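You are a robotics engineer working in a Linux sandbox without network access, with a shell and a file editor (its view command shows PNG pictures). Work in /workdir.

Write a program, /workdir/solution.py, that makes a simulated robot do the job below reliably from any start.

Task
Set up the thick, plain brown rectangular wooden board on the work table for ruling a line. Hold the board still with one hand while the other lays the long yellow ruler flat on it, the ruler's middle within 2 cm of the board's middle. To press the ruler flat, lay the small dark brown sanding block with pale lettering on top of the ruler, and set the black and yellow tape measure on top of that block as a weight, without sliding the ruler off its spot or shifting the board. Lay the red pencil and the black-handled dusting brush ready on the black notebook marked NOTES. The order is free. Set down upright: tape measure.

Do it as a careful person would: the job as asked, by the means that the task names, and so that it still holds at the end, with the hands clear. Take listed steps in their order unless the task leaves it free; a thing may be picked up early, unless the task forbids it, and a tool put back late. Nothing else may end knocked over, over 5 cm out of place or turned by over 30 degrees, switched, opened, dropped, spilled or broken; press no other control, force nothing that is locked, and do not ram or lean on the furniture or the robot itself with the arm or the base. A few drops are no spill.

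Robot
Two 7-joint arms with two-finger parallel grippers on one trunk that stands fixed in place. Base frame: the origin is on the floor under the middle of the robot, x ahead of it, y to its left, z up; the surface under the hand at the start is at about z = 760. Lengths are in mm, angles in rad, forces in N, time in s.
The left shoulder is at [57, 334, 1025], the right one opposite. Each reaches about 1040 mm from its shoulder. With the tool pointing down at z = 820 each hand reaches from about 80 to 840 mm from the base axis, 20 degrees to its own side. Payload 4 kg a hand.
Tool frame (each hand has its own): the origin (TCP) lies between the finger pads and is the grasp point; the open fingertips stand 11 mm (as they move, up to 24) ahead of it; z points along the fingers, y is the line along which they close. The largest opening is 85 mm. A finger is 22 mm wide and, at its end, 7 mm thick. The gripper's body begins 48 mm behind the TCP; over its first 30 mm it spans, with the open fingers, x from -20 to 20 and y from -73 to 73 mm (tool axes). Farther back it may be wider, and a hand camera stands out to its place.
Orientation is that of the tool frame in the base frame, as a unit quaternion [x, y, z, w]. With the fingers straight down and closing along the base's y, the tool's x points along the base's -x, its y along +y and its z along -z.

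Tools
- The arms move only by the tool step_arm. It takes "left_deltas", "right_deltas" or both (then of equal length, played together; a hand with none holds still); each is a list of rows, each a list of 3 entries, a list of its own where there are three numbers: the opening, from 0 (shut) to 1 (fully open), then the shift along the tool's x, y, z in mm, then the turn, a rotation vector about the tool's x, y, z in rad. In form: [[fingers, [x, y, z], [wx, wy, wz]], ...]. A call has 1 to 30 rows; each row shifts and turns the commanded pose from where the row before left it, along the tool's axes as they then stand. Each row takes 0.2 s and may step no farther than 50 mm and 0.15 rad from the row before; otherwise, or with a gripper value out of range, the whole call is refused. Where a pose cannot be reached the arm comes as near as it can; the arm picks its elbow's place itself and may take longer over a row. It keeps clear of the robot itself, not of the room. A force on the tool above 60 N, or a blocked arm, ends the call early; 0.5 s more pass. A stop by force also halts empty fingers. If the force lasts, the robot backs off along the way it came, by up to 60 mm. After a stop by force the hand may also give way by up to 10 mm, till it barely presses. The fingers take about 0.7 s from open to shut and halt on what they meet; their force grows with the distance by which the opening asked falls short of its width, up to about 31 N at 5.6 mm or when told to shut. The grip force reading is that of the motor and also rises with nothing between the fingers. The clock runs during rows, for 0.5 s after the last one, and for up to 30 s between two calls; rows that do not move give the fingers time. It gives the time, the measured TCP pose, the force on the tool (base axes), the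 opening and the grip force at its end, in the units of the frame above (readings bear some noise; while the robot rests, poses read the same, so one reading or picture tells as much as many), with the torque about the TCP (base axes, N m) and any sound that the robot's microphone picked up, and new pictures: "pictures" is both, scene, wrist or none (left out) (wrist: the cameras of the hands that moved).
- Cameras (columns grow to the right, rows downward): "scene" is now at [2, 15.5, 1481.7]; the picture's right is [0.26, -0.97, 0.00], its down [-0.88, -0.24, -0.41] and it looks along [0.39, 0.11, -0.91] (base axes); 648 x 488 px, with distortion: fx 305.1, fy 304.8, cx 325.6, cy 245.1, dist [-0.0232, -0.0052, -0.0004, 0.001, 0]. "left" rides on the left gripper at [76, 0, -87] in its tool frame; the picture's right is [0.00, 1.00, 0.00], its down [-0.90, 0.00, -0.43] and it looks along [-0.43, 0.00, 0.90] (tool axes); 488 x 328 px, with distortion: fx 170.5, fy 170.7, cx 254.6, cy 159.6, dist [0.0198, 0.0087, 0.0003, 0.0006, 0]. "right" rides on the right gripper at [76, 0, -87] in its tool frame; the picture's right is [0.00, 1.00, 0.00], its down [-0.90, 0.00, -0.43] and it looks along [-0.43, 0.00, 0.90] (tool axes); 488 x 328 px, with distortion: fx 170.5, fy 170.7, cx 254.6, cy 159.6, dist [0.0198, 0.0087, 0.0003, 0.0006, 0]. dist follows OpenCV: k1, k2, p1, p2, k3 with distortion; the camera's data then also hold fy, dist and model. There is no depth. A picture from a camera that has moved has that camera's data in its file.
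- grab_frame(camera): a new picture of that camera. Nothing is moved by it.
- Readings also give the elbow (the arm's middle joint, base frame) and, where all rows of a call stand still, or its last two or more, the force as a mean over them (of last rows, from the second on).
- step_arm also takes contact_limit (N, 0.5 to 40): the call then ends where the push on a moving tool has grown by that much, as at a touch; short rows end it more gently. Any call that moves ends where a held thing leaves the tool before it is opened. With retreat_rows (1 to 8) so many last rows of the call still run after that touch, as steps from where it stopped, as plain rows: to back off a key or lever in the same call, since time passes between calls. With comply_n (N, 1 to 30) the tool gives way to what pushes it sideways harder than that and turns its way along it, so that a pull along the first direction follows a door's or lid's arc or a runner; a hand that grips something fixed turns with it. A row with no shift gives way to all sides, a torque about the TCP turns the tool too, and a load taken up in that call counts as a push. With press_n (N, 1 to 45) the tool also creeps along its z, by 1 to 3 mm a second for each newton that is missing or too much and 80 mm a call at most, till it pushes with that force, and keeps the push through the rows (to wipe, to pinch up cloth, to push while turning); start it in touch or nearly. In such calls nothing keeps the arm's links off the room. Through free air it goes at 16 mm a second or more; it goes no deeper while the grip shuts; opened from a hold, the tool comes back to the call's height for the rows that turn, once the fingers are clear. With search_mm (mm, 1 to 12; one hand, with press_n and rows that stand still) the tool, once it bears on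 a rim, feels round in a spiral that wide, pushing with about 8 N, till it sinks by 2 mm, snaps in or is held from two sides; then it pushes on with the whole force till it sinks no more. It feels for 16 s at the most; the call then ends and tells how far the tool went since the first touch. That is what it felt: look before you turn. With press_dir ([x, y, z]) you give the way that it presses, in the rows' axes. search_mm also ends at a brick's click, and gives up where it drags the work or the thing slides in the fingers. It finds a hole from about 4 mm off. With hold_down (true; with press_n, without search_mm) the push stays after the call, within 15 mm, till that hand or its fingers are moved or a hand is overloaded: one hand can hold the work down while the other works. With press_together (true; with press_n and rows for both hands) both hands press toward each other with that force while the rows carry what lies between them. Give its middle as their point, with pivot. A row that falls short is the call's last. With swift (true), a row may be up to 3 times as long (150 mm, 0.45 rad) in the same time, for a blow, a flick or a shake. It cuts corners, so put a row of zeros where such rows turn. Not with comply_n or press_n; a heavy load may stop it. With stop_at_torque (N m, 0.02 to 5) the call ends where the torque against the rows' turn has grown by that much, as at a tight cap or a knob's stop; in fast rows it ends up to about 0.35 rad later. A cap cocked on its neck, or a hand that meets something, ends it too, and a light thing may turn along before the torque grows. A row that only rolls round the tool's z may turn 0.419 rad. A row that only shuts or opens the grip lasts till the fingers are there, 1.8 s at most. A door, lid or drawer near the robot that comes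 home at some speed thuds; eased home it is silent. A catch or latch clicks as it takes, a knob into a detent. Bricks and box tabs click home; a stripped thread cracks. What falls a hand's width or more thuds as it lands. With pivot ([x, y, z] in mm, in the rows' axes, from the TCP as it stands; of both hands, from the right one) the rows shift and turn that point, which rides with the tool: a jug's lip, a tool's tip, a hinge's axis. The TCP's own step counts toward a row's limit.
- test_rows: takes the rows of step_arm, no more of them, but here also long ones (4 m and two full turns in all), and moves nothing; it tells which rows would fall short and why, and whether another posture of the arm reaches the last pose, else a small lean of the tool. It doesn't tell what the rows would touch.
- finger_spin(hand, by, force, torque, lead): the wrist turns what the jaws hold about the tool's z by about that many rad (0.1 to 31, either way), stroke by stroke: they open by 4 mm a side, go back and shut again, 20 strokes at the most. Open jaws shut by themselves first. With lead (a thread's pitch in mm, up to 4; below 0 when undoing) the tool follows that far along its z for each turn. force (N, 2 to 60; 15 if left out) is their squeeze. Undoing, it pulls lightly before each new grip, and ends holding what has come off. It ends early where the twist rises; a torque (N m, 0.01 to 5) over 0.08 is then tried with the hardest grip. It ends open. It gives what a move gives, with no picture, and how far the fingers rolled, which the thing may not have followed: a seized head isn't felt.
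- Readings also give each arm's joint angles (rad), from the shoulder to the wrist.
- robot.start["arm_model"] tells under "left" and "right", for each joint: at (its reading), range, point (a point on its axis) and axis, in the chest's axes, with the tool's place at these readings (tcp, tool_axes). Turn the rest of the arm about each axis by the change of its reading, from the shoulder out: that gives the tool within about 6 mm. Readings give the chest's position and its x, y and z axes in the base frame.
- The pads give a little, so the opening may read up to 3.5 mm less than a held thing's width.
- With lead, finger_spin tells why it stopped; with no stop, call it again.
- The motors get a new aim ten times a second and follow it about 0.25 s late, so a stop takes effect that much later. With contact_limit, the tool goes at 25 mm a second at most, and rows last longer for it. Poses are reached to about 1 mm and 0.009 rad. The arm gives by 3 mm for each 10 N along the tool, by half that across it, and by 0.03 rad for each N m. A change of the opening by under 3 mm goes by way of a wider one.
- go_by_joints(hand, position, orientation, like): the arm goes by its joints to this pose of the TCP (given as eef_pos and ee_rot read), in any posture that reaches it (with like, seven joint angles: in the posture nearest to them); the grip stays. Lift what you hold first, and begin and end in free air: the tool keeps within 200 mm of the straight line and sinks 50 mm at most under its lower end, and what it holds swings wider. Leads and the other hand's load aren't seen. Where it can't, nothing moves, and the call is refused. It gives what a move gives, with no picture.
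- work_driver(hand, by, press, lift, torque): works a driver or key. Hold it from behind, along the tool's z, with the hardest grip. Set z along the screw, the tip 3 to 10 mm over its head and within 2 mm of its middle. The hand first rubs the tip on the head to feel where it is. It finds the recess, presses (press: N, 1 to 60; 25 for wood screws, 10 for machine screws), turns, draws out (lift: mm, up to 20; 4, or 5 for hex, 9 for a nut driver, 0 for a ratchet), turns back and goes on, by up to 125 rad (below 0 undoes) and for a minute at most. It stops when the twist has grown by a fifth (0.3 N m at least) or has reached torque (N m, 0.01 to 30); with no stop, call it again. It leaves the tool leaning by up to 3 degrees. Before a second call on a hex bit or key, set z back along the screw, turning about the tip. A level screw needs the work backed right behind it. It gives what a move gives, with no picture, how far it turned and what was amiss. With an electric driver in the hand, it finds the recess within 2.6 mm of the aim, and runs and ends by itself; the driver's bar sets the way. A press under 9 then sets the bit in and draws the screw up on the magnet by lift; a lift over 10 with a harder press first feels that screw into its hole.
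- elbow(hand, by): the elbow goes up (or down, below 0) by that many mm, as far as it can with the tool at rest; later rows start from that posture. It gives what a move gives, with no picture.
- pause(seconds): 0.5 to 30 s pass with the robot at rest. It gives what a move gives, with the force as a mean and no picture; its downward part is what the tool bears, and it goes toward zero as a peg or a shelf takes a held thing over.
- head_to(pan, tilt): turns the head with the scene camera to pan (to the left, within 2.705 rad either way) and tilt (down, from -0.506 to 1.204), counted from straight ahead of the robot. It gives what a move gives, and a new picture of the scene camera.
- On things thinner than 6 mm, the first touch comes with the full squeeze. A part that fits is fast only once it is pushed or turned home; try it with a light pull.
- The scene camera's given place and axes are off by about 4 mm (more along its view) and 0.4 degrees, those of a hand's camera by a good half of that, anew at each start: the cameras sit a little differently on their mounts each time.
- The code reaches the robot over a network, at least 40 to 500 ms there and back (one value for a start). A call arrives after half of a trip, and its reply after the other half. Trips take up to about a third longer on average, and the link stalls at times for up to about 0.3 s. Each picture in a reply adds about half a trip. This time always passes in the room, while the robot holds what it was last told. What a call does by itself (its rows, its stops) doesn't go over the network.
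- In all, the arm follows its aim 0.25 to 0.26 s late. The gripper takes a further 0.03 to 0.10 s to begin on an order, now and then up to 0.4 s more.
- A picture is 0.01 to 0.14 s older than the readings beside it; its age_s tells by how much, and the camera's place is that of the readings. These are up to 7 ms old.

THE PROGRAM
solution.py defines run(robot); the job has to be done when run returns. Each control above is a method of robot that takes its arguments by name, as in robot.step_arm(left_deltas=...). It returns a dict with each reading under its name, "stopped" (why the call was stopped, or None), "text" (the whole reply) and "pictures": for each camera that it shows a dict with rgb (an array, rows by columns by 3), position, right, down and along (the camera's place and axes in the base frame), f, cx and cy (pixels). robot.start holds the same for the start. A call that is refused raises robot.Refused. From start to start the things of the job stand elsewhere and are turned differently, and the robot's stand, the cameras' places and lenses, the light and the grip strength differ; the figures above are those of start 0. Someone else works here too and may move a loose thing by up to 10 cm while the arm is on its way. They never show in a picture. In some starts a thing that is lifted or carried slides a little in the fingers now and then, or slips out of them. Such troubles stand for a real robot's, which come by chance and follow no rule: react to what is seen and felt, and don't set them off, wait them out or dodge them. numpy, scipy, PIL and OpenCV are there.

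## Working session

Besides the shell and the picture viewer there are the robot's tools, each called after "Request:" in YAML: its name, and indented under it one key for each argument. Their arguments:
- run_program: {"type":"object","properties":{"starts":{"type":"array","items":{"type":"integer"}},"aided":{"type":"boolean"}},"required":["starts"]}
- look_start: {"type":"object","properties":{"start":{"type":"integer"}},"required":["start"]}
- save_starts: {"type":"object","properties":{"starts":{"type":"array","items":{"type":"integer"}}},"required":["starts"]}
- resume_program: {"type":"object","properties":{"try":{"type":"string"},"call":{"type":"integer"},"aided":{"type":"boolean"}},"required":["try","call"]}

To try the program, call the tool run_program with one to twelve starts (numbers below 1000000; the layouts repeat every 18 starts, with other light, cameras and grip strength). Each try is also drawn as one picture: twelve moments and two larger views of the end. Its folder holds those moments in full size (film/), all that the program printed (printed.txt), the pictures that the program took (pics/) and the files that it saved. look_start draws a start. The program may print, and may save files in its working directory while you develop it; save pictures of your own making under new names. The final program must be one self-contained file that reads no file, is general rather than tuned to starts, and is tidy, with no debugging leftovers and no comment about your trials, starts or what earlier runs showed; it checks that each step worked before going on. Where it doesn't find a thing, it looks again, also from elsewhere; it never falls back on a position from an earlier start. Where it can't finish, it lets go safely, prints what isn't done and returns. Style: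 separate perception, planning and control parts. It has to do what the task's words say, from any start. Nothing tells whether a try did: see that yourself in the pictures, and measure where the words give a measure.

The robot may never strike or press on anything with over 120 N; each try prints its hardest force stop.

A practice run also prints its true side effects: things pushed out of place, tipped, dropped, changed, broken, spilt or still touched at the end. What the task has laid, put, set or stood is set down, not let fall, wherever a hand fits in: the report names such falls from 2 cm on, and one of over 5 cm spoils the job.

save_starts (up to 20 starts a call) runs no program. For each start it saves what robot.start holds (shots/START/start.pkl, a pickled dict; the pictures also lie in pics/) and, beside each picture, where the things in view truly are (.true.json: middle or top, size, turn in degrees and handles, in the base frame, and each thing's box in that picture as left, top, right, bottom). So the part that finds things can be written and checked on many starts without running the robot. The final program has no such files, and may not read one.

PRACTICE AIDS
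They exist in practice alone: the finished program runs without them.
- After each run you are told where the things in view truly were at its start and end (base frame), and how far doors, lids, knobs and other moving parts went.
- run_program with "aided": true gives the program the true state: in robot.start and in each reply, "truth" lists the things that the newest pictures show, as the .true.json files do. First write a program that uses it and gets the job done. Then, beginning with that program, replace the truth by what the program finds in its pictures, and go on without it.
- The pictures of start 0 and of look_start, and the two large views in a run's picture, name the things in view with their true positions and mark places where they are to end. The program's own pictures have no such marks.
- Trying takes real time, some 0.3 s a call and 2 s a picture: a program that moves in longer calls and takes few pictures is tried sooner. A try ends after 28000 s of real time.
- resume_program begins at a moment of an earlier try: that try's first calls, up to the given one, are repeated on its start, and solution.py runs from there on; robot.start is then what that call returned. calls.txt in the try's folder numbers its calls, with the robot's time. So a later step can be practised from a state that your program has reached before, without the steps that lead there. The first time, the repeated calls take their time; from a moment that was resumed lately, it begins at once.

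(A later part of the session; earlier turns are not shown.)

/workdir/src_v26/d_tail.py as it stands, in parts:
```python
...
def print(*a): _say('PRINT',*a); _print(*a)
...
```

```bash
cd /workdir && sed -n 1000,1450p solution.py
```

```text
@dataclass(frozen=True, eq=False)
class Planner:
    """Chooses grasps and places by cost: little lean, far from limits, clear of other things."""
    arms: dict
    spots: dict
    terrain: Terrain
    failed: list = field(default_factory=list)      # transfers that were blocked

    def obstacles(self, *leave_out):
        columns = [Spot(COLUMN, arm.shoulder[:2], 0.0) for arm in self.arms.values()]
        return columns + [spot for thing, spot in self.spots.items() if thing not in leave_out]

    def intrusion(self, hand, aims):
        """A cost for an arm coming near the other one at its rest."""
        other, wrist = self.arms[OTHER[hand]], hand_spheres(0)[-3:]
        gaps = sphere_gaps(self.arms[hand].spheres(aims, wrist), other.spheres(other.rest_aim(), wrist))
        return np.maximum(0, 40 - gaps) / 10

    def aim_costs(self, hand, aims, opening, obstacles):
        """The cost of each aim: the arm's strain, and its nearness to things and to the other arm."""
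        aims = np.asarray(aims, float)
        costs = self.arms[hand].strain(aims)
        able = np.isfinite(costs)
        if able.any():
            spheres = hand_spheres(opening)
            centres = place_spheres(aims[able], spheres)[..., :3]
            gaps = np.min([spot.distance(centres) for spot in obstacles], 0) - spheres[:, 3]
            heights = centres[..., 2] - spheres[:, 3] - TABLE_Z
            sunk = np.maximum(0, self.terrain.solid[self.terrain.index(centres[..., :2])] - heights)
            costs[able] += (np.maximum(0, 10 - gaps.min(1)) ** 2 / 25 + sunk[:, 12:].mean(1) / 30
                            + np.maximum(0, 28 - heights[:, 12:].min(1)) ** 2 / 100 + self.intrusion(hand, aims[able]))
        return costs

    def grasp_options(self, spot, hands):
        """The feasible grasps of a thing with their costs, cheapest first."""
        style, options = STYLES[spot.thing], []
        tilts = [t for t in np.arange(-12, 7) * 0.08 if abs(t) <= style.most_tilt]
        rolls = (0, -0.15, 0.15, -0.3, 0.3) if style.round else (0,)
        for hand in hands:
            grasps = [Grasp(hand, spot.thing, *values) for values in product((0, np.pi), tilts, rolls, style.offsets)]
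            costs = self.aim_costs(hand, [g.aim(spot) for g in grasps], style.opening, self.obstacles(spot.thing))
            options += [(cost + 1.5 * abs(g.tilt) + 5 * abs(g.roll) + abs(g.along) / 30
                         + 0.4 * sum(g.resembles(other.grasp) for other in self.failed), g)
                        for cost, g in zip(costs, grasps) if np.isfinite(cost)]
        return sorted(options, key=lambda option: option[0])

    def place_options(self, grasp, spot, targets):
        """The feasible ones of the (cost, spot) targets for a thing held at a spot, cheapest first."""
        if not targets:
            return []
        arm = self.arms[grasp.hand]
        below = [thing for thing, other in self.spots.items() if other.top <= targets[0][1].base + 1]
        aims = np.array([grasp.aim(target) for _, target in targets])
        costs = self.aim_costs(grasp.hand, aims, STYLES[grasp.thing].opening, self.obstacles(grasp.thing, *below))
        costs += np.abs(arm.unwound(aims)[:, 3] - arm.unwound(grasp.aim(spot))[3]) * grasp.thing.length / 700
        options = [(cost + extra, target) for cost, (extra, target) in zip(costs, targets) if np.isfinite(cost)]
        return sorted(options, key=lambda option: option[0])

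    def transfers(self, thing, targets, hands=HANDS, count=8):
        """The best ways to take a thing to one of the targets, cheapest first."""
        spot, best = self.spots[thing], []
        for pick_cost, grasp in self.grasp_options(spot, hands):
            if len(best) >= count and pick_cost > best[count - 1].cost:
                break
            best += [Transfer(pick_cost + place_cost, grasp, target)
                     for place_cost, target in self.place_options(grasp, spot, targets)[:2]]
            best.sort(key=lambda transfer: transfer.cost)
        return best[:count]

    def crowding(self, spot, room, more=()):
        """A cost for a thing lying nearer than room to others that stand higher than its base."""
        outline = np.vstack([spot.outline(step=10), spot.xy])
        gaps = [other.level_distance(outline).min() for other in [*self.obstacles(spot.thing), *more]
                if other.top > spot.base + 1]
        gap = min(gaps, default=np.inf)
        return 3 * max(0, 1 - gap / room) ** 2 + (50 if gap < 6 else 0)

    def targets(self, thing):
        """The spots at which the job would have a thing, with their costs."""
        below, targets = self.spots[GOES_ON[thing]], []
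        for turn in np.arange(24) * np.pi / 12:
            spot, askew = Spot(thing, below.xy, below.yaw + turn, below.top), abs(wrap(turn, np.pi))
            if below.thing is not NOTEBOOK:
                targets.append((1.5 * askew + self.crowding(spot, 60), spot))
                continue
            for across in (-45, -27, 0, 27, 45):        # leaves room for a second thing
                beside = replace(spot, xy=spot.to_base([0, across]))
                overhang = max(0, below.level_distance(beside.outline()).max() + 8)
                cost = overhang / 6 + askew / 2 + abs(abs(across) - 27) / 25 + self.crowding(beside, 35)
                targets.append((cost, beside))
        return targets

    def parking(self, thing, near, keep_clear=()):
        """Spots on the bare table where a thing is out of the way and that are easy to get to, with their costs."""
        targets, terrain = [], self.terrain
        free = (cv2.dilate(terrain.heights(), terrain.disc(30)) == 0) & (terrain.depth(terrain.cells) > 35)
        for *offset, yaw in product(*[np.arange(-600, 601, 40)] * 2, np.arange(8) * np.pi / 4):
            spot = Spot(thing, near + offset, yaw)
            if free[terrain.index(spot.xy)] and free[terrain.index(spot.outline(step=20))].all():
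                way = np.linspace(near, spot.xy, 12)
                barred = 1 - free[terrain.index(way)].mean() + (self.spots[BOARD].level_distance(way).min() < 20)
                cost = np.hypot(*offset) / 200 + 5 * barred + 3 * self.crowding(spot, 90, keep_clear)
                if thing is TOPPLED:
                    cost += min(arm.swing_strain(spot) for arm in self.arms.values())
                targets.append((cost, spot))
        return sorted(targets, key=lambda target: target[0])[:150]

    def holds(self, hand, target):
        """The aims at which a hand can press on the board beside a ruler's target, with their costs."""
        board, arm = self.spots[BOARD], self.arms[hand]
        rulers = [self.spots[RULER], target]
        points = board.to_base(list(product((-80, -55, -28, 0, 28, 55, 80), (-43, -22, 0, 22, 43))))
        points = points[(np.minimum(*(ruler.level_distance(points) for ruler in rulers)) > 20)
                        & (self.terrain.depth(points) > 20)]
        if not len(points):
            return [], []
        aims, costs = fingertip_aims(points, board.top)
        lifted = [replace(ruler, base=ruler.base + 35) for ruler in rulers]
        costs += self.aim_costs(hand, aims, 0, self.obstacles(BOARD, RULER) + lifted)
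        wrists, coming = arm.shoulder + arm.to_wrist(aims), rulers[0].xy - board.xy
        costs += (np.maximum(0, 220 - wrists[:, 0]) / 100
                  + (aims[:, :2] - board.xy) @ coming / (np.linalg.norm(coming) + 50) / 150)
        for other in self.failed:
            if other.hold is not None and other.grasp.hand != hand:
                costs += 0.4 * (np.linalg.norm(arm.to_wrist(aims) - arm.to_wrist(other.hold), axis=1) < 60)
        return aims[costs < 5], costs[costs < 5]

    def with_hold(self, transfer):
        """The transfer, with the best aims at which the free hand can press on the board meanwhile."""
        grasp, arm, holder = transfer.grasp, self.arms[transfer.grasp.hand], self.arms[OTHER[transfer.grasp.hand]]
        aims, costs = self.holds(holder.hand, transfer.target)
        if not len(aims):
            return []
        pick, place = (arm.unwound(grasp.aim(end)) for end in (self.spots[RULER], transfer.target))
        low = [shifted(aim, height * UP) for aim, height in product((pick, place), (0, 60))]
        high = [aim for goal in (arm.overlook(pick, self.spots[RULER]), arm.rest_aim())
                for aim in arm.route(arm.overlook(place, self.spots[BOARD]), goal)[:9:2]]
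        laying = np.vstack([*arm.spheres(low, hand_spheres(STYLES[RULER].opening)[8:]),
                            *arm.spheres(high, hand_spheres(FULL_OPENING)[8:])])
        gaps = sphere_gaps(holder.spheres(aims, hand_spheres(0)[8:]), laying)
        costs += np.where(gaps > 20, np.maximum(0, 60 - gaps) ** 2 / 400, np.inf)
        return [replace(transfer, cost=transfer.cost + costs[i], hold=aims[i])
                for i in np.argsort(costs)[:2] if np.isfinite(costs[i])]

    def layings(self):
        """The ways to lay the ruler while the other hand holds the board, cheapest first."""
        transfers = [held for hand in HANDS for transfer in self.transfers(RULER, self.targets(RULER), [hand])
                     for held in self.with_hold(transfer)]
        return sorted(transfers, key=lambda transfer: transfer.cost)

    def rehearse(self, transfer):
        """The cost of a transfer with that of the height of its way, and the spots that its thing passes."""
        grasp = transfer.grasp
        start = self.arms[grasp.hand].unwound(grasp.aim(self.spots[grasp.thing]))
        passed = [grasp.spot(aim) for aim in LowPath(self, grasp, start, transfer.target, transfer.hold).waypoints()]
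        return transfer.cost + max(spot.base - TABLE_Z for spot in passed) / 20, passed[::6] + [transfer.target]

    def clearings(self, layings):
        """The ways to put the tall tape measure aside, if the ruler is much easier to lay without it."""
        without = replace(self, spots={thing: spot for thing, spot in self.spots.items() if thing is not TAPE})
        for easiest in without.layings()[:1]:
            cost, passed = without.rehearse(easiest)
            if not layings or self.rehearse(layings[0])[0] > cost + 1:
                block = self.spots[BLOCK]
                passed += [replace(block, xy=xy) for xy in np.linspace(block.xy, easiest.target.xy, 10)]
                return self.transfers(TAPE, self.parking(TAPE, self.spots[TAPE].xy, passed))
        return []

    def rightings(self, spot):
        """The ways to stand the toppled tape measure up at a spot on the table, cheapest first."""
        ways = []
        for hand, arm in self.arms.items():
            grasp = Grasp(hand, TOPPLED, 0, RIGHTING_TILT, 0, 0)
            aims = [grasp.aim(spot), *grasp.righting(spot)]
            cost = arm.swing_strain(spot) + self.aim_costs(hand, aims, FULL_OPENING, self.obstacles(TOPPLED)).max()
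            cost += 2 * sum(other.grasp == grasp and other.target.shift_from(spot) < 30 for other in self.failed)
            if cost < 3 and spot.base == TABLE_Z:
                ways.append(Transfer(cost, grasp, spot, rights=True))
        return sorted(ways, key=lambda transfer: transfer.cost)

    def plans(self, thing, to_its_place):
        """The transfers that get a thing on toward its place, best first, and then those that put it aside."""
        if thing is TOPPLED:
            yield from self.rightings(self.spots[thing])
        elif to_its_place and thing is RULER:
            layings = self.layings()
            yield from self.clearings(layings) + layings
        elif to_its_place:
            yield from self.transfers(thing, self.targets(thing))
        aside = self.parking(thing, self.spots[foundation(thing)].xy)
        if thing is TOPPLED:
            aside = [(cost + way.cost, spot) for cost, spot in aside for way in self.rightings(spot)[:1]
                     if spot.shift_from(self.spots[thing]) > 30]
        yield from self.transfers(thing, aside)

    def drag(self, thing):
        """The hand, aim and shift with which closed fingertips best draw a thing away from its neighbours."""
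        spot = replace(self.spots[thing], base=TABLE_Z)

        def crowding_after(shift):
            outline = spot.outline(step=10) + shift
            gaps = np.min([other.level_distance(outline) for other in self.obstacles(thing)], 0)
            gaps = np.where(self.terrain.solid[self.terrain.index(outline)] > 0, 0, gaps)
            return (np.maximum(0, 60 - np.minimum(gaps, 40 + self.terrain.depth(outline))) ** 2).mean()

        shift = np.append(min(45 * direction(np.arange(24) * np.pi / 12), key=crowding_after), 0)
        aims, leans = fingertip_aims(spot.to_base([(along, 0) for along in STYLES[thing].offsets]), spot.top)
        costs = {hand: leans + sum(self.aim_costs(hand, aims + [*part * shift, 0, 0, 0], 0, self.obstacles(thing))
                                   for part in (0, 1)) for hand in HANDS}
        hand = min(HANDS, key=lambda hand: costs[hand].min())
        return hand, aims[costs[hand].argmin()], shift

    def ways(self, transfer):
        """The main aims through which a transfer takes each hand that has a part in it."""
        hand, spot = transfer.grasp.hand, self.spots[transfer.grasp.thing]
        arm, other = self.arms[hand], self.arms[OTHER[hand]]
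        pick, place = (arm.unwound(transfer.grasp.aim(end)) for end in (spot, transfer.target))
        onward = arm.unwound(transfer.grasp.righting(spot)) if transfer.rights else arm.route(pick, place)
        ways = {hand: [arm.overlook(pick, spot), pick, *onward]}
        if transfer.hold is not None:
            hold = other.unwound(transfer.hold)
            ways[other.hand] = [other.plumb_overlook(hold[3], self.spots[BOARD]), shifted(hold, 40 * UP), hold]
        return ways

    def viewpoints(self, spot, present):
        """The (hand, aim) from which a hand's camera sees a spot, easiest first from the present aims."""
        options = []
        for (hand, arm), turn, tilt in product(self.arms.items(), np.arange(4) * np.pi / 2, (0, -0.3, -0.6)):
            aim = arm.unwound([*spot.xy, spot.base + 24, spot.yaw + turn, tilt, 0])
            overlook = arm.overlook(aim, spot)
            astray = np.linalg.norm(np.cross(overlook[:3] - aim[:3], tool_axes(aim)[:, 2]))
            way = np.linalg.norm((overlook - present[hand])[:4] * [1, 1, 1, 150])
            twist = max(0, abs(arm.twist(overlook)) - 2)
            cost = astray / 60 + abs(tilt) + way / 800 + 5 * twist + self.intrusion(hand, overlook)
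            options.append((cost, hand, overlook))
        return [option[1:] for option in sorted(options, key=lambda option: option[0])[:6]]


class LowPath:
    """Finds a way for a held thing that stays just above the table, so that a slip does no harm."""
    GRID, TURN_STEP, ROOM = 20.0, 0.2, 260.0    # of the search, and how far it looks to the sides
    MARGIN, WIDE_MARGIN = 10.0, 34.0            # that must be kept, and that is kept if possible

    def __init__(self, planner, grasp, start, target, hold=None):
        self.arm, self.terrain, self.style = planner.arms[grasp.hand], planner.terrain, STYLES[grasp.thing]
        self.start, self.goal = np.array(start), self.arm.unwound(grasp.aim(target))
        self.holder = None if hold is None else planner.arms[OTHER[grasp.hand]].spheres(hold, hand_spheres(0))
        self.thing, self.board, self.lever = grasp.thing, planner.spots[BOARD], max(grasp.thing.length / 2, 80)
        self.lowest = self.goal[2] - target.base + TABLE_Z + self.style.clearance
        outline = np.vstack([target.xy, target.outline(step=20)])
        underside = np.column_stack([outline, np.full(len(outline), target.base)]) - self.goal[:3]
        self.probes = np.vstack([np.column_stack([underside @ tool_axes(self.goal), np.zeros(len(outline))]),
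                                 hand_spheres(self.style.width)])       # the first is the thing's middle
        heights = self.terrain.heights()
        for aim in (self.start, self.goal):
            self.clear_around(heights, aim)
        for spot in planner.obstacles(grasp.thing):
            covered = spot.level_distance(self.terrain.cells) < self.terrain.CELL / 2
            heights[covered] = np.maximum(heights[covered], spot.top - TABLE_Z)
        heights += np.minimum(heights, self.style.sag)
        self.last = shifted(self.goal, (self.style.clearance + self.style.sag * (target.base > TABLE_Z)) * UP)
        self.reaches = np.ceil(self.probes[:, 3] / self.terrain.CELL).astype(int)
        self.maps = {margin: np.array([cv2.dilate(heights, self.terrain.disc(reach * self.terrain.CELL + margin))
                                       for reach in range(self.reaches.max() + 1)])
                     for margin in (self.MARGIN, self.WIDE_MARGIN)}

    def clear_around(self, heights, aim):
        """Caps the terrain's bounds where the hand and its thing are known to fit."""
        for *xy, z, radius in place_spheres(aim, self.probes):
            under = np.linalg.norm(self.terrain.cells - xy, axis=-1) < radius + self.MARGIN + 18
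            heights[under] = np.minimum(heights[under], max(0, z - radius - TABLE_Z))

    def aims_at(self, states, margin):
        """The lowest aims at states (x, y, heading) at which all is clear by a margin."""
        aims = np.tile(self.goal, (len(states), 1))
        aims[:, [0, 1, 3]], aims[:, 2] = states, 0
        centres = place_spheres(aims, self.probes)
        ground = self.maps[margin][(self.reaches, *self.terrain.index(centres[..., :2]))]
        aims[:, 2] = TABLE_Z + self.style.clearance + (ground + self.probes[:, 3] - centres[..., 2]).max(1)
        return aims

    def on_brink(self, middles, headings):
        """Where the thing, if it slipped, would tip sideways off the board's edge and might stay on its side."""
        across = self.thing.width / 2 * direction(headings + np.pi / 2)
        left, middle, right = (self.board.level_distance(middles + sign * across) for sign in (-1, 0, 1))
        return (np.minimum(left, right) < 0) & (middle > -8)

    def costs(self, states):
        """For each state the cost of a millimetre of way, and the hand's height."""
        aims, wide = (self.aims_at(states, margin) for margin in (self.MARGIN, self.WIDE_MARGIN))
        spheres = self.arm.spheres(aims, self.probes)
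        inside = self.terrain.depth(spheres[:, 0, :2])
        costs = (1 + np.maximum(0, aims[:, 2] - self.lowest) / 14 + (wide[:, 2] - aims[:, 2]) / 50
                 + np.clip(75 - inside, 0, None) ** 2 / 500 + np.minimum(2 * self.arm.strain(aims), 500))
        if self.thing is BLOCK:
            costs += 30 * self.on_brink(spheres[:, 0, :2], states[:, 2])
        if self.holder is not None:
            costs += np.maximum(0, 30 - sphere_gaps(spheres, self.holder)) ** 2 / 30
        return costs, aims[:, 2]

    def cheapest_states(self):
        """The cheapest way through a grid of states, from the start to the goal."""
        start, goal = self.start[[0, 1, 3]], self.goal[[0, 1, 3]]
        axes = [start[i] + self.GRID * np.arange((min(0, goal[i] - start[i]) - self.ROOM) // self.GRID,
                                                 (max(0, goal[i] - start[i]) + self.ROOM) // self.GRID) for i in (0, 1)]
        axes.append(np.linspace(start[2], goal[2], int(abs(goal[2] - start[2]) / self.TURN_STEP) + 2))
        states = np.stack(np.meshgrid(*axes, indexing="ij"), -1)
        numbers, states = np.arange(states.size // 3).reshape(states.shape[:3]), states.reshape(-1, 3)
        costs, heights = np.concatenate([self.costs(states[i:i + 1500]) for i in range(0, len(states), 1500)], 1)
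        pairs = []
        for step in product((-1, 0, 1), (-1, 0, 1), (0, 1)):
            here, there = ([slice(max(0, sign * s), n + min(0, sign * s)) for s, n in zip(step, numbers.shape)]
                           for sign in (-1, 1))
            pairs.append([numbers[tuple(here)].ravel(), numbers[tuple(there)].ravel()])
        a, b = np.concatenate(pairs, 1)
        scale = np.array([1, 1, self.lever])
        weights = (np.linalg.norm((states[a] - states[b]) * scale, axis=1) * (costs[a] + costs[b]) / 2
                   + np.abs(heights[a] - heights[b]) + 1e-3)
        first, last = (np.linalg.norm((states - end) * scale, axis=1).argmin() for end in (start, goal))
        _, before = dijkstra(csr_matrix((weights, (a, b))), indices=first, return_predecessors=True)
        way = [last]
        while before[way[-1]] >= 0:
            way.append(before[way[-1]])
        return np.vstack([start, states[way[-2:0:-1]], goal])

    def waypoints(self):
        """Aims straight up from the start, smoothly across, and down to just above the goal."""
        states = self.cheapest_states()
        marks = np.append(0, np.cumsum(np.linalg.norm(np.diff(states, axis=0) * [1, 1, self.lever], axis=1) + 1e-6))
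        at = np.linspace(0, marks[-1], int(marks[-1] / 5) + 2)
        states = np.column_stack([np.interp(at, marks, column) for column in states.T])
        states = gaussian_filter1d(np.pad(states, ((12, 12), (0, 0)), "reflect", reflect_type="odd"), 3, axis=0)[12:-12]
        aims = self.aims_at(states, self.MARGIN)
        aims[:, 2] = (aims[:, 2] - 0.7 * np.maximum(0, np.abs(at[:, None] - at) - 8)).max(1)
        aims = np.vstack([aims, self.last])
        if self.style.sag:      # once raised it may hang lower, so it only goes back down to the table by feel
            aims[:, 2] = np.maximum(aims[:, 2], np.minimum(np.maximum.accumulate(aims[:, 2]), self.lowest + 38))
        return list(aims)


# ======================================================================================
# Control: moving the hands, feeling for contact, taking pictures
# ======================================================================================

MOST_ROWS = 30


class Rig:
    """The robot's controls, with the latest readings and what each hand was last told."""

    def __init__(self, robot):
        self.robot, self.reading = robot, robot.start
        self.arms = {hand: Arm(hand, robot.start) for hand in HANDS}
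        self.aims = {hand: self.measured(hand) for hand in HANDS}
        self.openings = {hand: FULL_OPENING for hand in HANDS}

    def call(self, control, **arguments):
        reply = getattr(self.robot, control)(**arguments)
        self.reading = {**self.reading, **reply}
        return reply

    def joints(self, hand):
        return np.array(self.reading[f"{hand}_joint angles"])

    def measured(self, hand):
        axes = Rotation.from_quat(self.reading[f"{hand}_ee_rot"]).as_matrix()
        heading, roll, tilt = Rotation.from_matrix(axes * [-1, 1, -1]).as_euler("ZXY")
        return self.arms[hand].unwound([*self.reading[f"{hand}_eef_pos"], heading, -tilt, roll], self.joints(hand)[6])

    def is_at(self, hand, aim, tolerance=15.0):
        measured = self.measured(hand)
        turn = Rotation.from_matrix(tool_axes(measured).T @ tool_axes(aim)).magnitude()
        return max(np.linalg.norm(measured[:3] - aim[:3]), 200 * turn) < tolerance

    def width(self, hand):
        return self.reading[f"{hand}_width"]

    def rows(self, hand, aims):
        """The rows that take the commanded pose through these aims."""
        aims = np.array([self.aims[hand], *aims])
        axes = tool_axes(aims)
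        grip = float(np.clip(self.openings[hand] / FULL_OPENING, 0, 1))
        return [[grip, (axes[i].T @ (aims[i + 1, :3] - aims[i, :3])).tolist(),
                 Rotation.from_matrix(axes[i].T @ axes[i + 1]).as_rotvec().tolist()]
                for i in range(len(aims) - 1)]

    def steps(self, hand, waypoints, pace):
        """Aims along the waypoints, one for each row, that start and end gently."""
        points = np.array([self.aims[hand], *waypoints])
        legs = np.diff(points, axis=0)
        lengths = np.maximum(np.linalg.norm(legs[:, :3], axis=1) / pace[0], np.abs(legs[:, 3:]).sum(1) / pace[1])
        marks = np.append(0, np.cumsum(lengths + 1e-9))
        speeds = np.ones(int(np.ceil(marks[-1])) + (marks[-1] > 1))
        speeds[[0, -1]] = 0.5 if len(speeds) > 1 else 1
        at = np.cumsum(speeds) / speeds.sum() * marks[-1]
        return list(np.column_stack([np.interp(at, marks, column) for column in points.T]))

    def can_follow(self, hand, waypoints):
        """Whether the arm gets through these waypoints from where it is."""
        aims = self.steps(hand, waypoints, FAST)
        aims = aims[::-1][::len(aims) // MOST_ROWS + 1][::-1]
        try:
            reply = self.robot.test_rows(**{f"{hand}_deltas": self.rows(hand, aims)})
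        except self.robot.Refused:
            return False
        return f"{hand} hand would fall short" not in reply

    def step(self, hand, aims, **options):
        """One call with a row for each aim. Tells whether the hand got to the last one."""
        reply = self.call("step_arm", **{f"{hand}_deltas": self.rows(hand, aims)}, **options)
        self.aims[hand] = np.array(aims[-1])
        cut_short = reply["stopped"] or any(key.startswith(f"{hand} hand out of reach") for key in reply)
        for either in HANDS:
            if (cut_short and either == hand) or not self.is_at(either, self.aims[either], 6.0):
                self.aims[either] = self.measured(either)
        return not reply["stopped"] and self.is_at(hand, aims[-1])

    def play(self, hand, aims, **options):
        return all(self.step(hand, part, **options) for part in np.array_split(aims, -(-len(aims) // MOST_ROWS)))

    def follow(self, hand, waypoints, pace=FAST, **options):
        return self.play(hand, self.steps(hand, waypoints, pace), **options)

    def change_posture(self, hand, aim, joints):
        """Goes to an aim high in free air by the joints, if it can, in the posture nearest to the given one."""
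        with suppress(self.robot.Refused):
            self.call("go_by_joints", hand=hand, position=aim[:3].tolist(), like=list(joints),
                      orientation=Rotation.from_matrix(tool_axes(aim)).as_quat().tolist())
        self.aims[hand] = self.measured(hand)

    def trimmed(self, hand, aim):
        """The aim to command so that the hand, as it now deviates, gets to this one."""
        most = np.array([6, 6, 6, 0.03, 0.03, 0.03])
        return aim + np.clip(self.aims[hand] - self.measured(hand), -most, most)

    def feel_down(self, hand, aim, margin, depth):
        """Goes to a margin above an aim, and creeps down to a depth below it, until the hand touches.

        Gives how far above the aim it stopped, or None if it met nothing."""
        near = shifted(aim, margin * UP)
        if self.follow(hand, [near], (5.0, 0.03), contact_limit=5):
            near = self.trimmed(hand, near)
            if self.play(hand, [shifted(near, -down * UP) for down in np.arange(margin + depth)], contact_limit=3):
                return None
        return self.measured(hand)[2] - aim[2]

    def set_fingers(self, hand, opening):
        self.openings[hand] = opening
        self.step(hand, [self.aims[hand]])
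        return self.width(hand)
```

```bash
cd /workdir && sed -n 1450,1890p solution.py
```

```text
        return self.width(hand)

    def press_down(self, hand, force, shift=(0, 0, 0)):
        """Presses straight down while it makes a shift, and keeps pressing until the hand is moved."""
        aim = self.aims[hand]
        aims = [aim] * 8 + (list(np.linspace(aim, shifted(aim, shift), 15)) if np.any(shift) else [])
        self.step(hand, aims, press_n=force, press_dir=(tool_axes(aim).T @ -UP).tolist(), hold_down=True)
        self.aims[hand] = self.measured(hand)

    def bearing(self, hand):
        """The force with which a hand presses down."""
        return self.reading[f"{hand}_contact_force"][2]

    def turn_head(self, pan, tilt):
        self.call("head_to", pan=pan, tilt=tilt)

    def view(self, camera):
        picture = self.call("grab_frame", camera=camera)["pictures"][camera]
        return View(picture, body_spheres(self.reading, self.arms))


# ======================================================================================
# The job: look, take, carry, set down, check, and try again after a setback
# ======================================================================================

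HEAD_POSES = ((0.15, 0.95), (-0.4, 1.0), (0.7, 1.0), (0.1, 1.2))    # pan and tilt
GOOD_FIT, POOR_FIT = 0.76, 0.62     # of a sighting: what is believed at first, and at last
HOLDING_FORCE, DRAGGING_FORCE = 10.0, 5.0
MOST_TRIES = 25                     # for each thing


class Setback(Exception):
    """A step did not work out; the job goes on from what is found afterwards."""


class Blocked(Setback):
    """A hand did not get where it should, which speaks against trying the same plan again."""


def require(condition, complaint, setback=Setback):
    if not condition:
        raise setback(complaint)


class Job:
    def __init__(self, robot):
        self.robot, self.rig, self.scene = robot, Rig(robot), Scene()
        self.planner = None
        self.grasp = None           # of the thing that is in a hand
        self.holder = None          # the hand that presses on the board
        self.doubted = []           # things whose spots need a close look
        self.dragged = set()        # things that were dragged, and have not been gripped since
        self.postures = {}          # each arm's joint angles at rest
        self.tries = Counter()      # for each thing
        self.misgrips = Counter()   # for each thing, in a row
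        self.misses = Counter()     # for each thing, the close looks that did not show it well

    # Looking

    def view(self, camera):
        view = self.rig.view(camera)
        self.scene.terrain.clear_up(view, self.scene.spots.values())
        return view

    def convincing(self, sighting):
        """Whether to believe a sighting; the bar sinks each time that the thing was not found."""
        bar = max(GOOD_FIT - 0.035 * self.misses[sighting.spot.thing], POOR_FIT)
        return sighting.seen > 0.45 and sighting.fit > bar

    def update(self, view, *things):
        """Updates the spots of the things that a view shows well, and gives those things."""
        found = []
        for thing in things:
            sighting = self.scene.in_any_form(view, thing)
            if self.convincing(sighting):
                self.scene.settle(sighting.spot)
                found.append(sighting.spot.thing)
            else:
                self.misses[sighting.spot.thing] += 1
        return found

    def survey(self):
        """Finds all things with the head's camera, from another side if some are not in view."""
        self.rest(*HANDS)
        best, views = {}, []
        for pose in HEAD_POSES:
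            self.rig.turn_head(*pose)
            views.append(self.rig.view("scene"))
            for thing in THINGS:
                if thing not in best or best[thing].score < POOR_FIT:
                    sightings = [self.scene.anywhere(views[-1], thing), best.get(thing)]
                    best[thing] = max(filter(None, sightings), key=lambda sighting: sighting.score)
                    self.scene.spots[thing] = best[thing].spot
            if min(sighting.score for sighting in best.values()) >= POOR_FIT:
                break
        self.scene.terrain = Terrain(views[0], self.scene.spots.values())
        self.planner = Planner(self.rig.arms, self.scene.spots, self.scene.terrain)

    def inspect(self, thing):
        """Looks from close by at a thing and what lies on it. Tells whether it is there."""
        spot = self.scene.spots[thing]
        for hand, aim in self.planner.viewpoints(spot, self.rig.aims):
            self.rest(OTHER[hand])
            if self.rig.can_follow(hand, self.rig.arms[hand].route(self.rig.aims[hand], aim)):
                self.travel(hand, aim)
                return thing in self.update(self.view(hand), thing, *self.scene.riders(thing))
        return False

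    def find(self, thing):
        """Finds a thing whose spot is in doubt: where it was, or else wherever the head sees it."""
        for pose in (None, *HEAD_POSES):
            if pose:
                self.scene.refuted.append(self.scene.spots[thing])
                self.rest(*HANDS)
                self.rig.turn_head(*pose)
                self.scene.spots[thing] = self.scene.anywhere(self.view("scene"), thing).spot
            if self.inspect(thing) or thing not in self.scene.spots:    # it may be there in its other form
                self.doubted.remove(thing)
                return
        raise Setback(f"the {thing.name} is not to be found")

    def confirm(self, camera, spot, tolerance):
        """Requires a close look to show a thing near a spot, and gives where it is."""
        if spot.thing not in self.update(self.view(camera), spot.thing):
            self.doubted.append(spot.thing)
            raise Setback(f"the {spot.thing.name} is not where it was")
        now = self.scene.spots[spot.thing]
        require(now.shift_from(spot) < tolerance, f"the {spot.thing.name} has moved")
        return now

    def confirm_destination(self, thing):
        """Requires that the pile under the loaded hand has stayed, as far as the cameras see past the load."""
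        hand, before = self.grasp.hand, self.scene.spots[thing]
        close, held = self.view(hand), [self.grasp.spot(self.rig.measured(hand))]
        for camera in (hand, "scene"):
            sighting = self.scene.nearby(close if camera == hand else self.view(camera), thing, held)
            if sighting.seen > 0.25 and sighting.fit > GOOD_FIT:
                moved = sighting.spot.shift_from(before) > 30
                if moved or camera == hand:
                    self.scene.settle(sighting.spot)
                if moved:
                    self.doubted.append(thing)
                    raise Setback(f"the {thing.name} has moved")
                break
        if self.grasp.thing is TAPE and self.scene.unmoved(close, BLOCK, held).fit < POOR_FIT:
            self.grasp = replace(self.grasp, slid=45)       # as it would have to hang to push the block off
            self.doubted += [BOARD, BLOCK]
            raise Blocked(f"the {BLOCK.name} has moved")

    def review(self):
        """Checks the finished work with the head's camera, and doubts what looks otherwise."""
        self.rest(*HANDS)
        self.rig.turn_head(*HEAD_POSES[0])
        view = self.view("scene")
        for thing, spot in self.scene.spots.items():
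            sighting = self.scene.nearby(view, thing)
            if sighting.fit < POOR_FIT or sighting.spot.shift_from(spot) > 25:
                self.doubted.append(thing)

    # Moving an empty hand

    def travel(self, hand, aim):
        rig = self.rig
        rig.openings[hand] = FULL_OPENING
        arrived = rig.follow(hand, rig.arms[hand].route(rig.aims[hand], aim))
        require(arrived, f"the {hand} hand did not get through", Blocked)

    def rest(self, *hands):
        """Takes hands to their rest, and untwists an arm that has come into an odd posture."""
        rig = self.rig
        for hand in hands:
            aim = rig.arms[hand].rest_aim()
            if not rig.is_at(hand, aim):
                rig.openings[hand] = FULL_OPENING
                rig.follow(hand, rig.arms[hand].route(rig.aims[hand], aim))
                usual = self.postures.setdefault(hand, rig.joints(hand))
                if rig.aims[hand][2] > aim[2] - 60 and np.abs(rig.joints(hand) - usual).max() > 2.3:
                    rig.change_posture(hand, aim, usual)

    def withdraw(self, hand):
        """Lifts a hand straight off whatever it is at."""
        rig = self.rig
        way = [shifted(rig.aims[hand], height * UP) for height in (10, 55)]
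        if rig.aims[hand][2] < TABLE_Z + TRAVEL_HEIGHT:
            rig.follow(hand, [way[0], rig.arms[hand].within_reach(way[1])], CAREFUL)

    def touch(self, hand, aim, thing, leeway):
        """Sets the closed fingertips on a thing. Gives how far above the aim they met it, at most a leeway."""
        rig, arm, planned = self.rig, self.rig.arms[hand], self.scene.spots[thing]
        self.travel(hand, arm.plumb_overlook(aim[3], planned))
        aim = arm.unwound(carried_aim(aim, planned, self.confirm(hand, planned, 30)))
        rig.openings[hand] = 0
        way = [arm.within_reach(shifted(aim, height * UP)) for height in (80, 30 + leeway)]
        require(rig.follow(hand, way), f"the {thing.name} is out of reach", Blocked)
        height = rig.feel_down(hand, aim, leeway + 1, 8)
        if height is None or abs(height) > leeway:
            self.doubted.append(thing)
            raise Blocked(f"the fingers did not meet the {thing.name}")
        return height

    # Holding the board

    def hold_board(self, hand, aim):
        self.holder = hand
        self.touch(hand, aim, BOARD, 5)
        self.rig.press_down(hand, HOLDING_FORCE)
        self.require_hold()

    def require_hold(self):
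        require(self.rig.bearing(self.holder) > HOLDING_FORCE / 2, "the board is not held", Blocked)

    def release_board(self):
        """Lets go of the board, after the other hand has made room."""
        if self.holder:
            self.rest(OTHER[self.holder])
            self.withdraw(self.holder)
            self.holder = None

    # Taking a thing elsewhere

    def choose(self, thing):
        """The best transfer for a thing that the arms can follow: to its place, or else aside."""
        wanted = thing in GOES_ON and (GOES_ON[thing] not in GOES_ON or self.scene.in_place(GOES_ON[thing]))
        for transfer in self.planner.plans(thing, wanted and not self.cramped(thing)):
            ways = self.planner.ways(transfer)
            for resting in (map(OTHER.get, ways), HANDS):       # from its rest an arm may get farther
                self.rest(*resting)
                if all(self.rig.can_follow(hand, self.rig.arms[hand].route(self.rig.aims[hand], way[0]) + way)
                       for hand, way in ways.items()):
                    return transfer
        self.doubted.append(thing)
        raise Setback(f"there is no way to move the {thing.name}")

    def approach(self, grasp):
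        """Brings the opened fingers just over a thing, looking twice on the way. Gives the grasp's aim."""
        rig, hand, thing = self.rig, grasp.hand, grasp.thing
        arm, style, spot = rig.arms[hand], STYLES[thing], self.scene.spots[thing]
        self.travel(hand, arm.overlook(grasp.aim(spot), spot))
        spot = self.confirm(hand, spot, 30)
        rig.openings[hand] = style.opening
        low = arm.within_reach(shifted(arm.unwound(grasp.aim(spot)), (thing.height - style.tips + 28) * UP))
        require(rig.follow(hand, [low]), f"the {thing.name} is out of reach", Blocked)
        closer = self.scene.nearby(self.view(hand), thing).spot
        if closer.shift_from(spot) > 12:
            self.doubted.append(thing)
            raise Setback(f"the {thing.name} has moved")
        self.scene.settle(closer)
        return arm.unwound(grasp.aim(self.scene.spots[thing]))

    def take(self, grasp):
        """Grips a thing, after feeling with the fingertips for the ground beside it."""
        rig, hand, thing, style = self.rig, grasp.hand, grasp.thing, STYLES[grasp.thing]
        aim = self.approach(grasp)
        self.doubted.append(thing)
        self.misgrips[thing] += 1
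        if thing is TAPE:
            require(rig.follow(hand, [aim], (5.0, 0.03), contact_limit=4), f"the fingers met the {thing.name}", Blocked)
        else:
            above = style.tips + grasp.tip_depth(style.width) - grasp.tip_depth(style.opening)
            touch = rig.feel_down(hand, shifted(aim, -above * UP), 5, 5)
            require(touch is None or touch < max(5, thing.height - 4), f"the fingers met the {thing.name}", Blocked)
            rig.play(hand, [shifted(rig.aims[hand], (above + (4 if touch is None else 0)) * UP)])
        width = rig.set_fingers(hand, 0)
        if not style.width - 5 < width < style.width + 4:
            rig.set_fingers(hand, style.opening)
            raise Blocked(f"the fingers did not close on the {thing.name}")
        self.grasp, self.misgrips[thing] = grasp, 0
        self.dragged.discard(thing)

    def require_grip(self):
        """Notes where the held thing is, and opens the hand if it has slipped out."""
        grasp, style = self.grasp, STYLES[self.grasp.thing]
        spot = grasp.spot(self.rig.measured(grasp.hand))
        self.scene.spots[grasp.thing] = replace(spot, base=float(self.scene.level(grasp.thing, spot.xy)))
        if self.rig.width(grasp.hand) < style.width - 5:
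            self.grasp = None
            self.rig.set_fingers(grasp.hand, style.opening)
            raise Setback(f"the {grasp.thing.name} slipped out of the fingers")

    def carry(self, target):
        rig, hand = self.rig, self.grasp.hand
        way = LowPath(self.planner, self.grasp, rig.aims[hand], target, rig.aims.get(self.holder)).waypoints()
        arrived = rig.follow(hand, way, STYLES[self.grasp.thing].pace)
        self.require_grip()
        require(arrived, f"the {hand} hand did not get through", Blocked)

    def set_down(self, target):
        """Lowers the held thing until it bears on what is under it, and lets go."""
        rig, grasp, style = self.rig, self.grasp, STYLES[self.grasp.thing]
        aim = shifted(rig.arms[grasp.hand].unwound(grasp.aim(target)), max(0, -style.tips) * UP)
        touch = rig.feel_down(grasp.hand, aim, 12, 8 + grasp.slid)
        self.require_grip()
        if touch is None:
            self.doubted += [foundation(grasp.thing), GOES_ON.get(grasp.thing, grasp.thing)]
            raise Setback(f"nothing bears the {grasp.thing.name}")
        self.let_go()
        self.scene.spots[grasp.thing] = target

    def stand_up(self):
        """Swings the toppled tape measure in the hand onto its foot, and lets go."""
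        rig, hand = self.rig, self.grasp.hand
        *swing, standing = rig.arms[hand].unwound(self.grasp.righting(self.scene.spots[TOPPLED]))
        require(rig.follow(hand, swing, CAREFUL), f"the {hand} hand did not get through", Blocked)
        rig.feel_down(hand, standing, 12, 10)
        self.let_go()

    def let_go(self):
        hand, style = self.grasp.hand, STYLES[self.grasp.thing]
        self.grasp = None
        self.rig.set_fingers(hand, min(style.opening, style.width + 16))
        self.withdraw(hand)

    def perform(self, transfer):
        """Carries out a transfer, and looks at how the thing and its pile lie afterwards."""
        grasp, arm = transfer.grasp, self.rig.arms[transfer.grasp.hand]
        base = self.scene.spots[foundation(grasp.thing)] if transfer.target.base > TABLE_Z else None
        target = partial(self.scene.following, transfer.target, base)
        if transfer.hold is not None:
            self.hold_board(OTHER[grasp.hand], transfer.hold)
            self.travel(grasp.hand, arm.overlook(grasp.aim(target()), base))
            self.confirm(grasp.hand, self.scene.spots[BOARD], 20)
        self.take(grasp)
        if transfer.rights:
            self.stand_up()
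            return
        self.carry(target())
        if self.holder:
            self.require_hold()
        elif base:
            self.confirm_destination(base.thing)
        self.set_down(target())
        self.travel(grasp.hand, arm.overlook(grasp.aim(target()), base or target()))
        pile = [base.thing, *self.scene.riders(base.thing)] if base else [grasp.thing]
        if grasp.thing in self.update(self.view(grasp.hand), *pile):
            self.doubted.remove(grasp.thing)

    def bring(self, thing):
        """Gets a thing to its place, or one step nearer to that."""
        transfer = self.choose(thing)
        try:
            self.perform(transfer)
        except Blocked:
            self.planner.failed.append(transfer)
            raise
        self.clear_hands()

    # Recovering

    def cramped(self, thing):
        """Whether a flat thing on the table may lean on another, or leaves the fingers no room."""
        spot = self.scene.spots[thing]
        on_table = TABLE_Z in (spot.base, self.scene.level(thing, spot.xy))
        too_near = thing in (BLOCK, TOPPLED) and self.planner.crowding(replace(spot, base=TABLE_Z), 25) > 0
        return thing is not TAPE and on_table and (too_near or self.misgrips[thing] > 1)

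    def needs_drag(self, thing):
        """Whether to drag a thing first. One that stays cramped is by turns gripped as it lies, and dragged."""
        return self.cramped(thing) and (thing not in self.dragged or self.misgrips[thing] > 0)

    def drag(self, thing):
        """Draws a thing into the open with the closed fingertips."""
        hand, aim, shift = self.planner.drag(thing)
        self.misgrips[thing] = 0
        self.dragged.add(thing)
        self.rest(OTHER[hand])
        raised = self.touch(hand, aim, thing, BOARD.height)
        self.doubted.append(thing)
        self.rig.press_down(hand, DRAGGING_FORCE, shift - raised * UP)
        self.withdraw(hand)

    def put_aside(self):
        """Sets the held thing down on the bare table, or failing that right where it is."""
        grasp, rig = self.grasp, self.rig
        try:
            here = grasp.spot(rig.measured(grasp.hand))
            options = self.planner.place_options(grasp, here, self.planner.parking(grasp.thing, here.xy))
            require(options, f"there is no room for the {grasp.thing.name}")
            self.carry(options[0][1])
            self.set_down(options[0][1])
        except (Setback, self.robot.Refused):
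            if self.grasp:
                depth = rig.measured(grasp.hand)[2] - TABLE_Z
                rig.follow(grasp.hand, [shifted(rig.aims[grasp.hand], -depth * UP)], (3.0, 0.03), contact_limit=3)
                self.let_go()

    def clear_hands(self):
        """Leaves both hands empty and off the work."""
        if self.grasp:
            self.put_aside()
        for hand in HANDS:
            if hand != self.holder:
                self.withdraw(hand)
        self.release_board()

    # The whole

    def next_step(self):
        """The next thing that needs attention and what to do with it, or None."""
        for thing in self.doubted:
            if self.tries[thing] < MOST_TRIES:
                return thing, self.find
        for thing in (TOPPLED, *GOES_ON):
            below = GOES_ON.get(thing)
            ready = thing in self.scene.spots and (below not in GOES_ON or self.scene.in_place(below))
            if ready and not self.scene.in_place(thing):
                top = [thing, *self.scene.riders(thing)][-1]
                if self.tries[top] < MOST_TRIES and not {top, below} & set(self.doubted):
                    return top, self.drag if self.needs_drag(top) else self.bring
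        return None

    def work(self):
        """Takes step after step until nothing is left that can be done."""
        while step := self.next_step():
            thing, action = step
            try:
                self.tries[thing] += action != self.find
                action(thing)
            except (Setback, self.robot.Refused) as setback:
                print(f"Setback: {setback}.")
                self.tries[thing] += 3 * (action == self.find)
                self.clear_hands()
            self.doubted = [thing for thing in dict.fromkeys(self.doubted) if thing in self.scene.spots]

    def run(self):
        self.survey()
        for _ in range(3):
            self.work()
            self.review()
            if not self.doubted:
                break
        self.work()
        self.rest(*HANDS)
        undone = [thing for thing in GOES_ON if thing in self.doubted or not self.scene.in_place(thing)]
        for thing in undone:
            print(f"Not done: the {thing.name} is not seen to lie on the {GOES_ON[thing].name}.")
        if not undone:
            print("Done.")


def run(robot):
    Job(robot).run()
```

```bash
cd /workdir && ls runs/043_start1021/pics | grep png | tr '\n' ' '; echo; for f in dev/show.py dev/crops.py dev/track.py dev/build.sh dev/ed.py; do echo "== $f"; head -30 $f; done
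```

```text
000_left.png 000_right.png 000_scene.png 007_scene.png 008_scene.png 013_left.png 015_left.png 023_left.png 030_left.png 034_left.png 037_left.png 045_left.png 052_left.png 059_right.png 067_left.png 069_left.png 071_left.png 086_left.png 092_right.png 095_right.png 103_right.png 110_right.png 115_left.png 117_left.png 122_left.png 128_left.png 132_left.png 134_left.png 143_left.png 146_left.png 149_left.png 161_left.png 167_right.png 174_left.png 176_left.png 178_left.png 190_left.png 197_left.png 199_left.png 203_left.png 206_left.png 208_left.png 215_left.png 221_left.png 224_left.png 226_left.png 238_left.png 244_left.png 250_right.png 252_right.png 255_right.png 270_left.png 273_left.png 275_left.png 281_left.png 288_left.png 291_left.png 293_left.png 297_left.png 304_left.png 307_left.png 309_left.png 319_left.png 322_left.png 324_left.png 336_left.png 341_right.png 347_left.png 350_left.png 352_left.png 363_left.png 370_left.png 372_left.png 378_left.png 384_left.png 387_left.png 389_left.png 394_left.png 403_left.png 406_left.png 409_left.png 412_left.png 414_left.png 421_left.png 427_left.png 430_left.png 432_left.png 436_left.png 442_left.png 445_scene.png 446_scene.png 
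== dev/show.py
"""show.py run pic [pic ...]: pictures of a run with believed (green) and true (red) outlines."""
import sys,pickle; sys.path[:0]=['/workdir/dev']
import lib as S, numpy as np, cv2
from mont import mont
NAMES={'mahogany blank':S.BOARD,'notebook':S.NOTEBOOK,'ruler':S.RULER,'sanding block':S.BLOCK,'tape measure':S.TAPE,'pencil':S.PENCIL,'dusting brush':S.BRUSH}
BY={t.name:t for t in S.LOOKS}
def load(run):
    start,L=pickle.load(open(f'/workdir/runs/{run}/dev.pkl','rb'))
    arms={h:S.Arm(h,start) for h in S.HANDS}
    for e in L:
        e['spots']={BY[n]:S.Spot(BY[n],*v) for n,v in e['spots'].items()}
        e['true']={NAMES[t['name']]:S.Spot(NAMES[t['name']],np.array(t['centre'][:2]),np.radians(t['yaw'])+(np.pi/2 if NAMES[t['name']] in (S.BLOCK,S.NOTEBOOK) else 0),t['foot_top_z'][0]) for t in e['r'].get('truth',[]) if t['name'] in NAMES}
    return start,arms,L
def view(e,arms): return S.View(e['r']['pictures'][e['camera']],S.body_spheres(e['r'],arms))
def draw(e,arms,extra=(),K=2):
    v=view(e,arms); im=e['r']['pictures'][e['camera']]['rgb'][...,::-1].copy()
    im[np.isnan(v.features[...,0])]//=2
    im=cv2.resize(im,None,fx=K,fy=K)
    for spots,col in ((e['spots'].values(),(0,255,0)),(e['true'].values(),(0,0,255)),(extra,(255,255,0))):
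        for s in spots:
            p=np.column_stack([s.outline(step=10),np.full(len(s.outline(step=10)),s.top)])
            if ((p-v.position)@v.matrix[2]).min()>5: cv2.polylines(im,[(v.project(p)*K).round().astype(np.int32)],True,col)
    return im
if __name__=='__main__':
    start,arms,L=load(sys.argv[1]); ims=[draw(L[int(i)],arms) for i in sys.argv[2:]]
    mont(ims,'/workdir/view/a.png',min(len(ims),2),1 if len(ims)==1 else 0.7)
== dev/crops.py
"""crops.py name run:pic ...: enlarged crops round a thing's true place."""
import sys; sys.path[:0]=['/workdir/dev']
import show, lib as S, numpy as np, cv2
from mont import mont
ims=[]; cache={}
for a in sys.argv[2:]:
    run,i=a.split(':')
    if run not in cache: cache={run:show.load(run)}
    start,arms,L=cache[run]; e=L[int(i)]; v=show.view(e,arms)
    t=[t for t in e['r']['truth'] if t['name']==sys.argv[1]][0]; c=np.array(t['centre']); p=v.project(c); r=70*v.focal_length/((c-v.position)@v.matrix[2])
    M=np.array([[150/r,0,150-p[0]*150/r],[0,150/r,150-p[1]*150/r]])
    ims.append(cv2.warpAffine(e['r']['pictures'][e['camera']]['rgb'][...,::-1].copy(),M,(300,300),flags=cv2.INTER_CUBIC))
    print(a,{k:t[k] for k in t if k not in('name','box')})
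mont(ims,'/workdir/view/a.png',4,1)
== dev/track.py
"""track.py run thing x y yaw: where each of a run's pictures shows a thing."""
import sys,glob,json,os; sys.path[:0]=['/workdir/dev']
import lib as S, numpy as np, cv2
run,name=sys.argv[1:3]; thing={t.name:t for t in S.LOOKS}[name]; xy=np.array(sys.argv[3:5],float)
for f in sorted(glob.glob(f'/workdir/runs/{run}/pics/*.png')):
    p=json.load(open(f[:-4]+'.json')); p['rgb']=cv2.imread(f)[...,::-1].copy()
    p.setdefault('f',p.get('fx'))
    v=S.View(p,np.array([[0,0,5000.,1]]))
    s=S.Finder(v,thing).search(xy,110,760.,count=2)[0]
    if s.seen>0.6 and s.fit>0.7: print(os.path.basename(f)[:-4],s.spot.xy.round(),round(np.degrees(S.wrap(s.spot.yaw,np.pi))),f'seen {s.seen:.2f} fit {s.fit:.2f}')
== dev/build.sh
#!/bin/sh
# build.sh [final]
cd /workdir; cat src/p1_model.py src/p2_perception.py src/p3_planning.py src/p4_control.py src/p5_job.py > dev/lib.py
if [ "$1" = final ]; then cp dev/lib.py solution.py; else cat dev/lib.py src/d_tail.py > solution.py; fi
python3 -c "import ast;ast.parse(open('solution.py').read())"
== dev/ed.py
"""ed(path, old, new, ...) with a check that each old text is there once."""
def ed(p,*pairs):
    p='/workdir/src/'+p; s=open(p).read()
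    for a,b in zip(pairs[::2],pairs[1::2]):
        assert s.count(a)==1,(s.count(a),a)
        s=s.replace(a,b)
    open(p,'w').write(s)
```

```bash
cd /workdir && cat dev/mont.py; python3 - <<'E'
import cv2,numpy as np,glob,os
fs=sorted(glob.glob('runs/043_start1021/pics/*.png'))
fs=[f for f in fs if 160<=int(os.path.basename(f)[:3])<=300]
ims=[]
for f in fs:
    im=cv2.resize(cv2.imread(f),(325,218)); cv2.putText(im,os.path.basename(f)[:-4],(3,15),0,0.5,(0,255,0),1); ims.append(im)
while len(ims)%5: ims.append(np.zeros_like(ims[0]))
cv2.imwrite('view/a.png',np.vstack([np.hstack(ims[i:i+5]) for i in range(0,len(ims),5)]))
print(len(fs))
E
```

```text
import sys,cv2,numpy as np,os
def mont(files,out,cols=3,scale=1.0,labels=None):
    ims=[]
    for i,f in enumerate(files):
        im=cv2.imread(f) if isinstance(f,str) else f.copy()
        if scale!=1: im=cv2.resize(im,None,fx=scale,fy=scale,interpolation=cv2.INTER_CUBIC if scale>1 else cv2.INTER_AREA)
        lab=labels[i] if labels else (os.path.basename(f)[:-4] if isinstance(f,str) else '')
        cv2.putText(im,lab,(3,im.shape[0]-6),0,0.45,(0,255,0),1)
        ims.append(im)
    h=max(i.shape[0] for i in ims); w=max(i.shape[1] for i in ims)
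    rows=(len(ims)+cols-1)//cols
    M=np.zeros((rows*h,cols*w,3),np.uint8)
    for i,im in enumerate(ims): M[i//cols*h:i//cols*h+im.shape[0],i%cols*w:i%cols*w+im.shape[1]]=im
    cv2.imwrite(out,M)
if __name__=='__main__':
    mont(sys.argv[4:],sys.argv[1],int(sys.argv[2]),float(sys.argv[3]))
28
```

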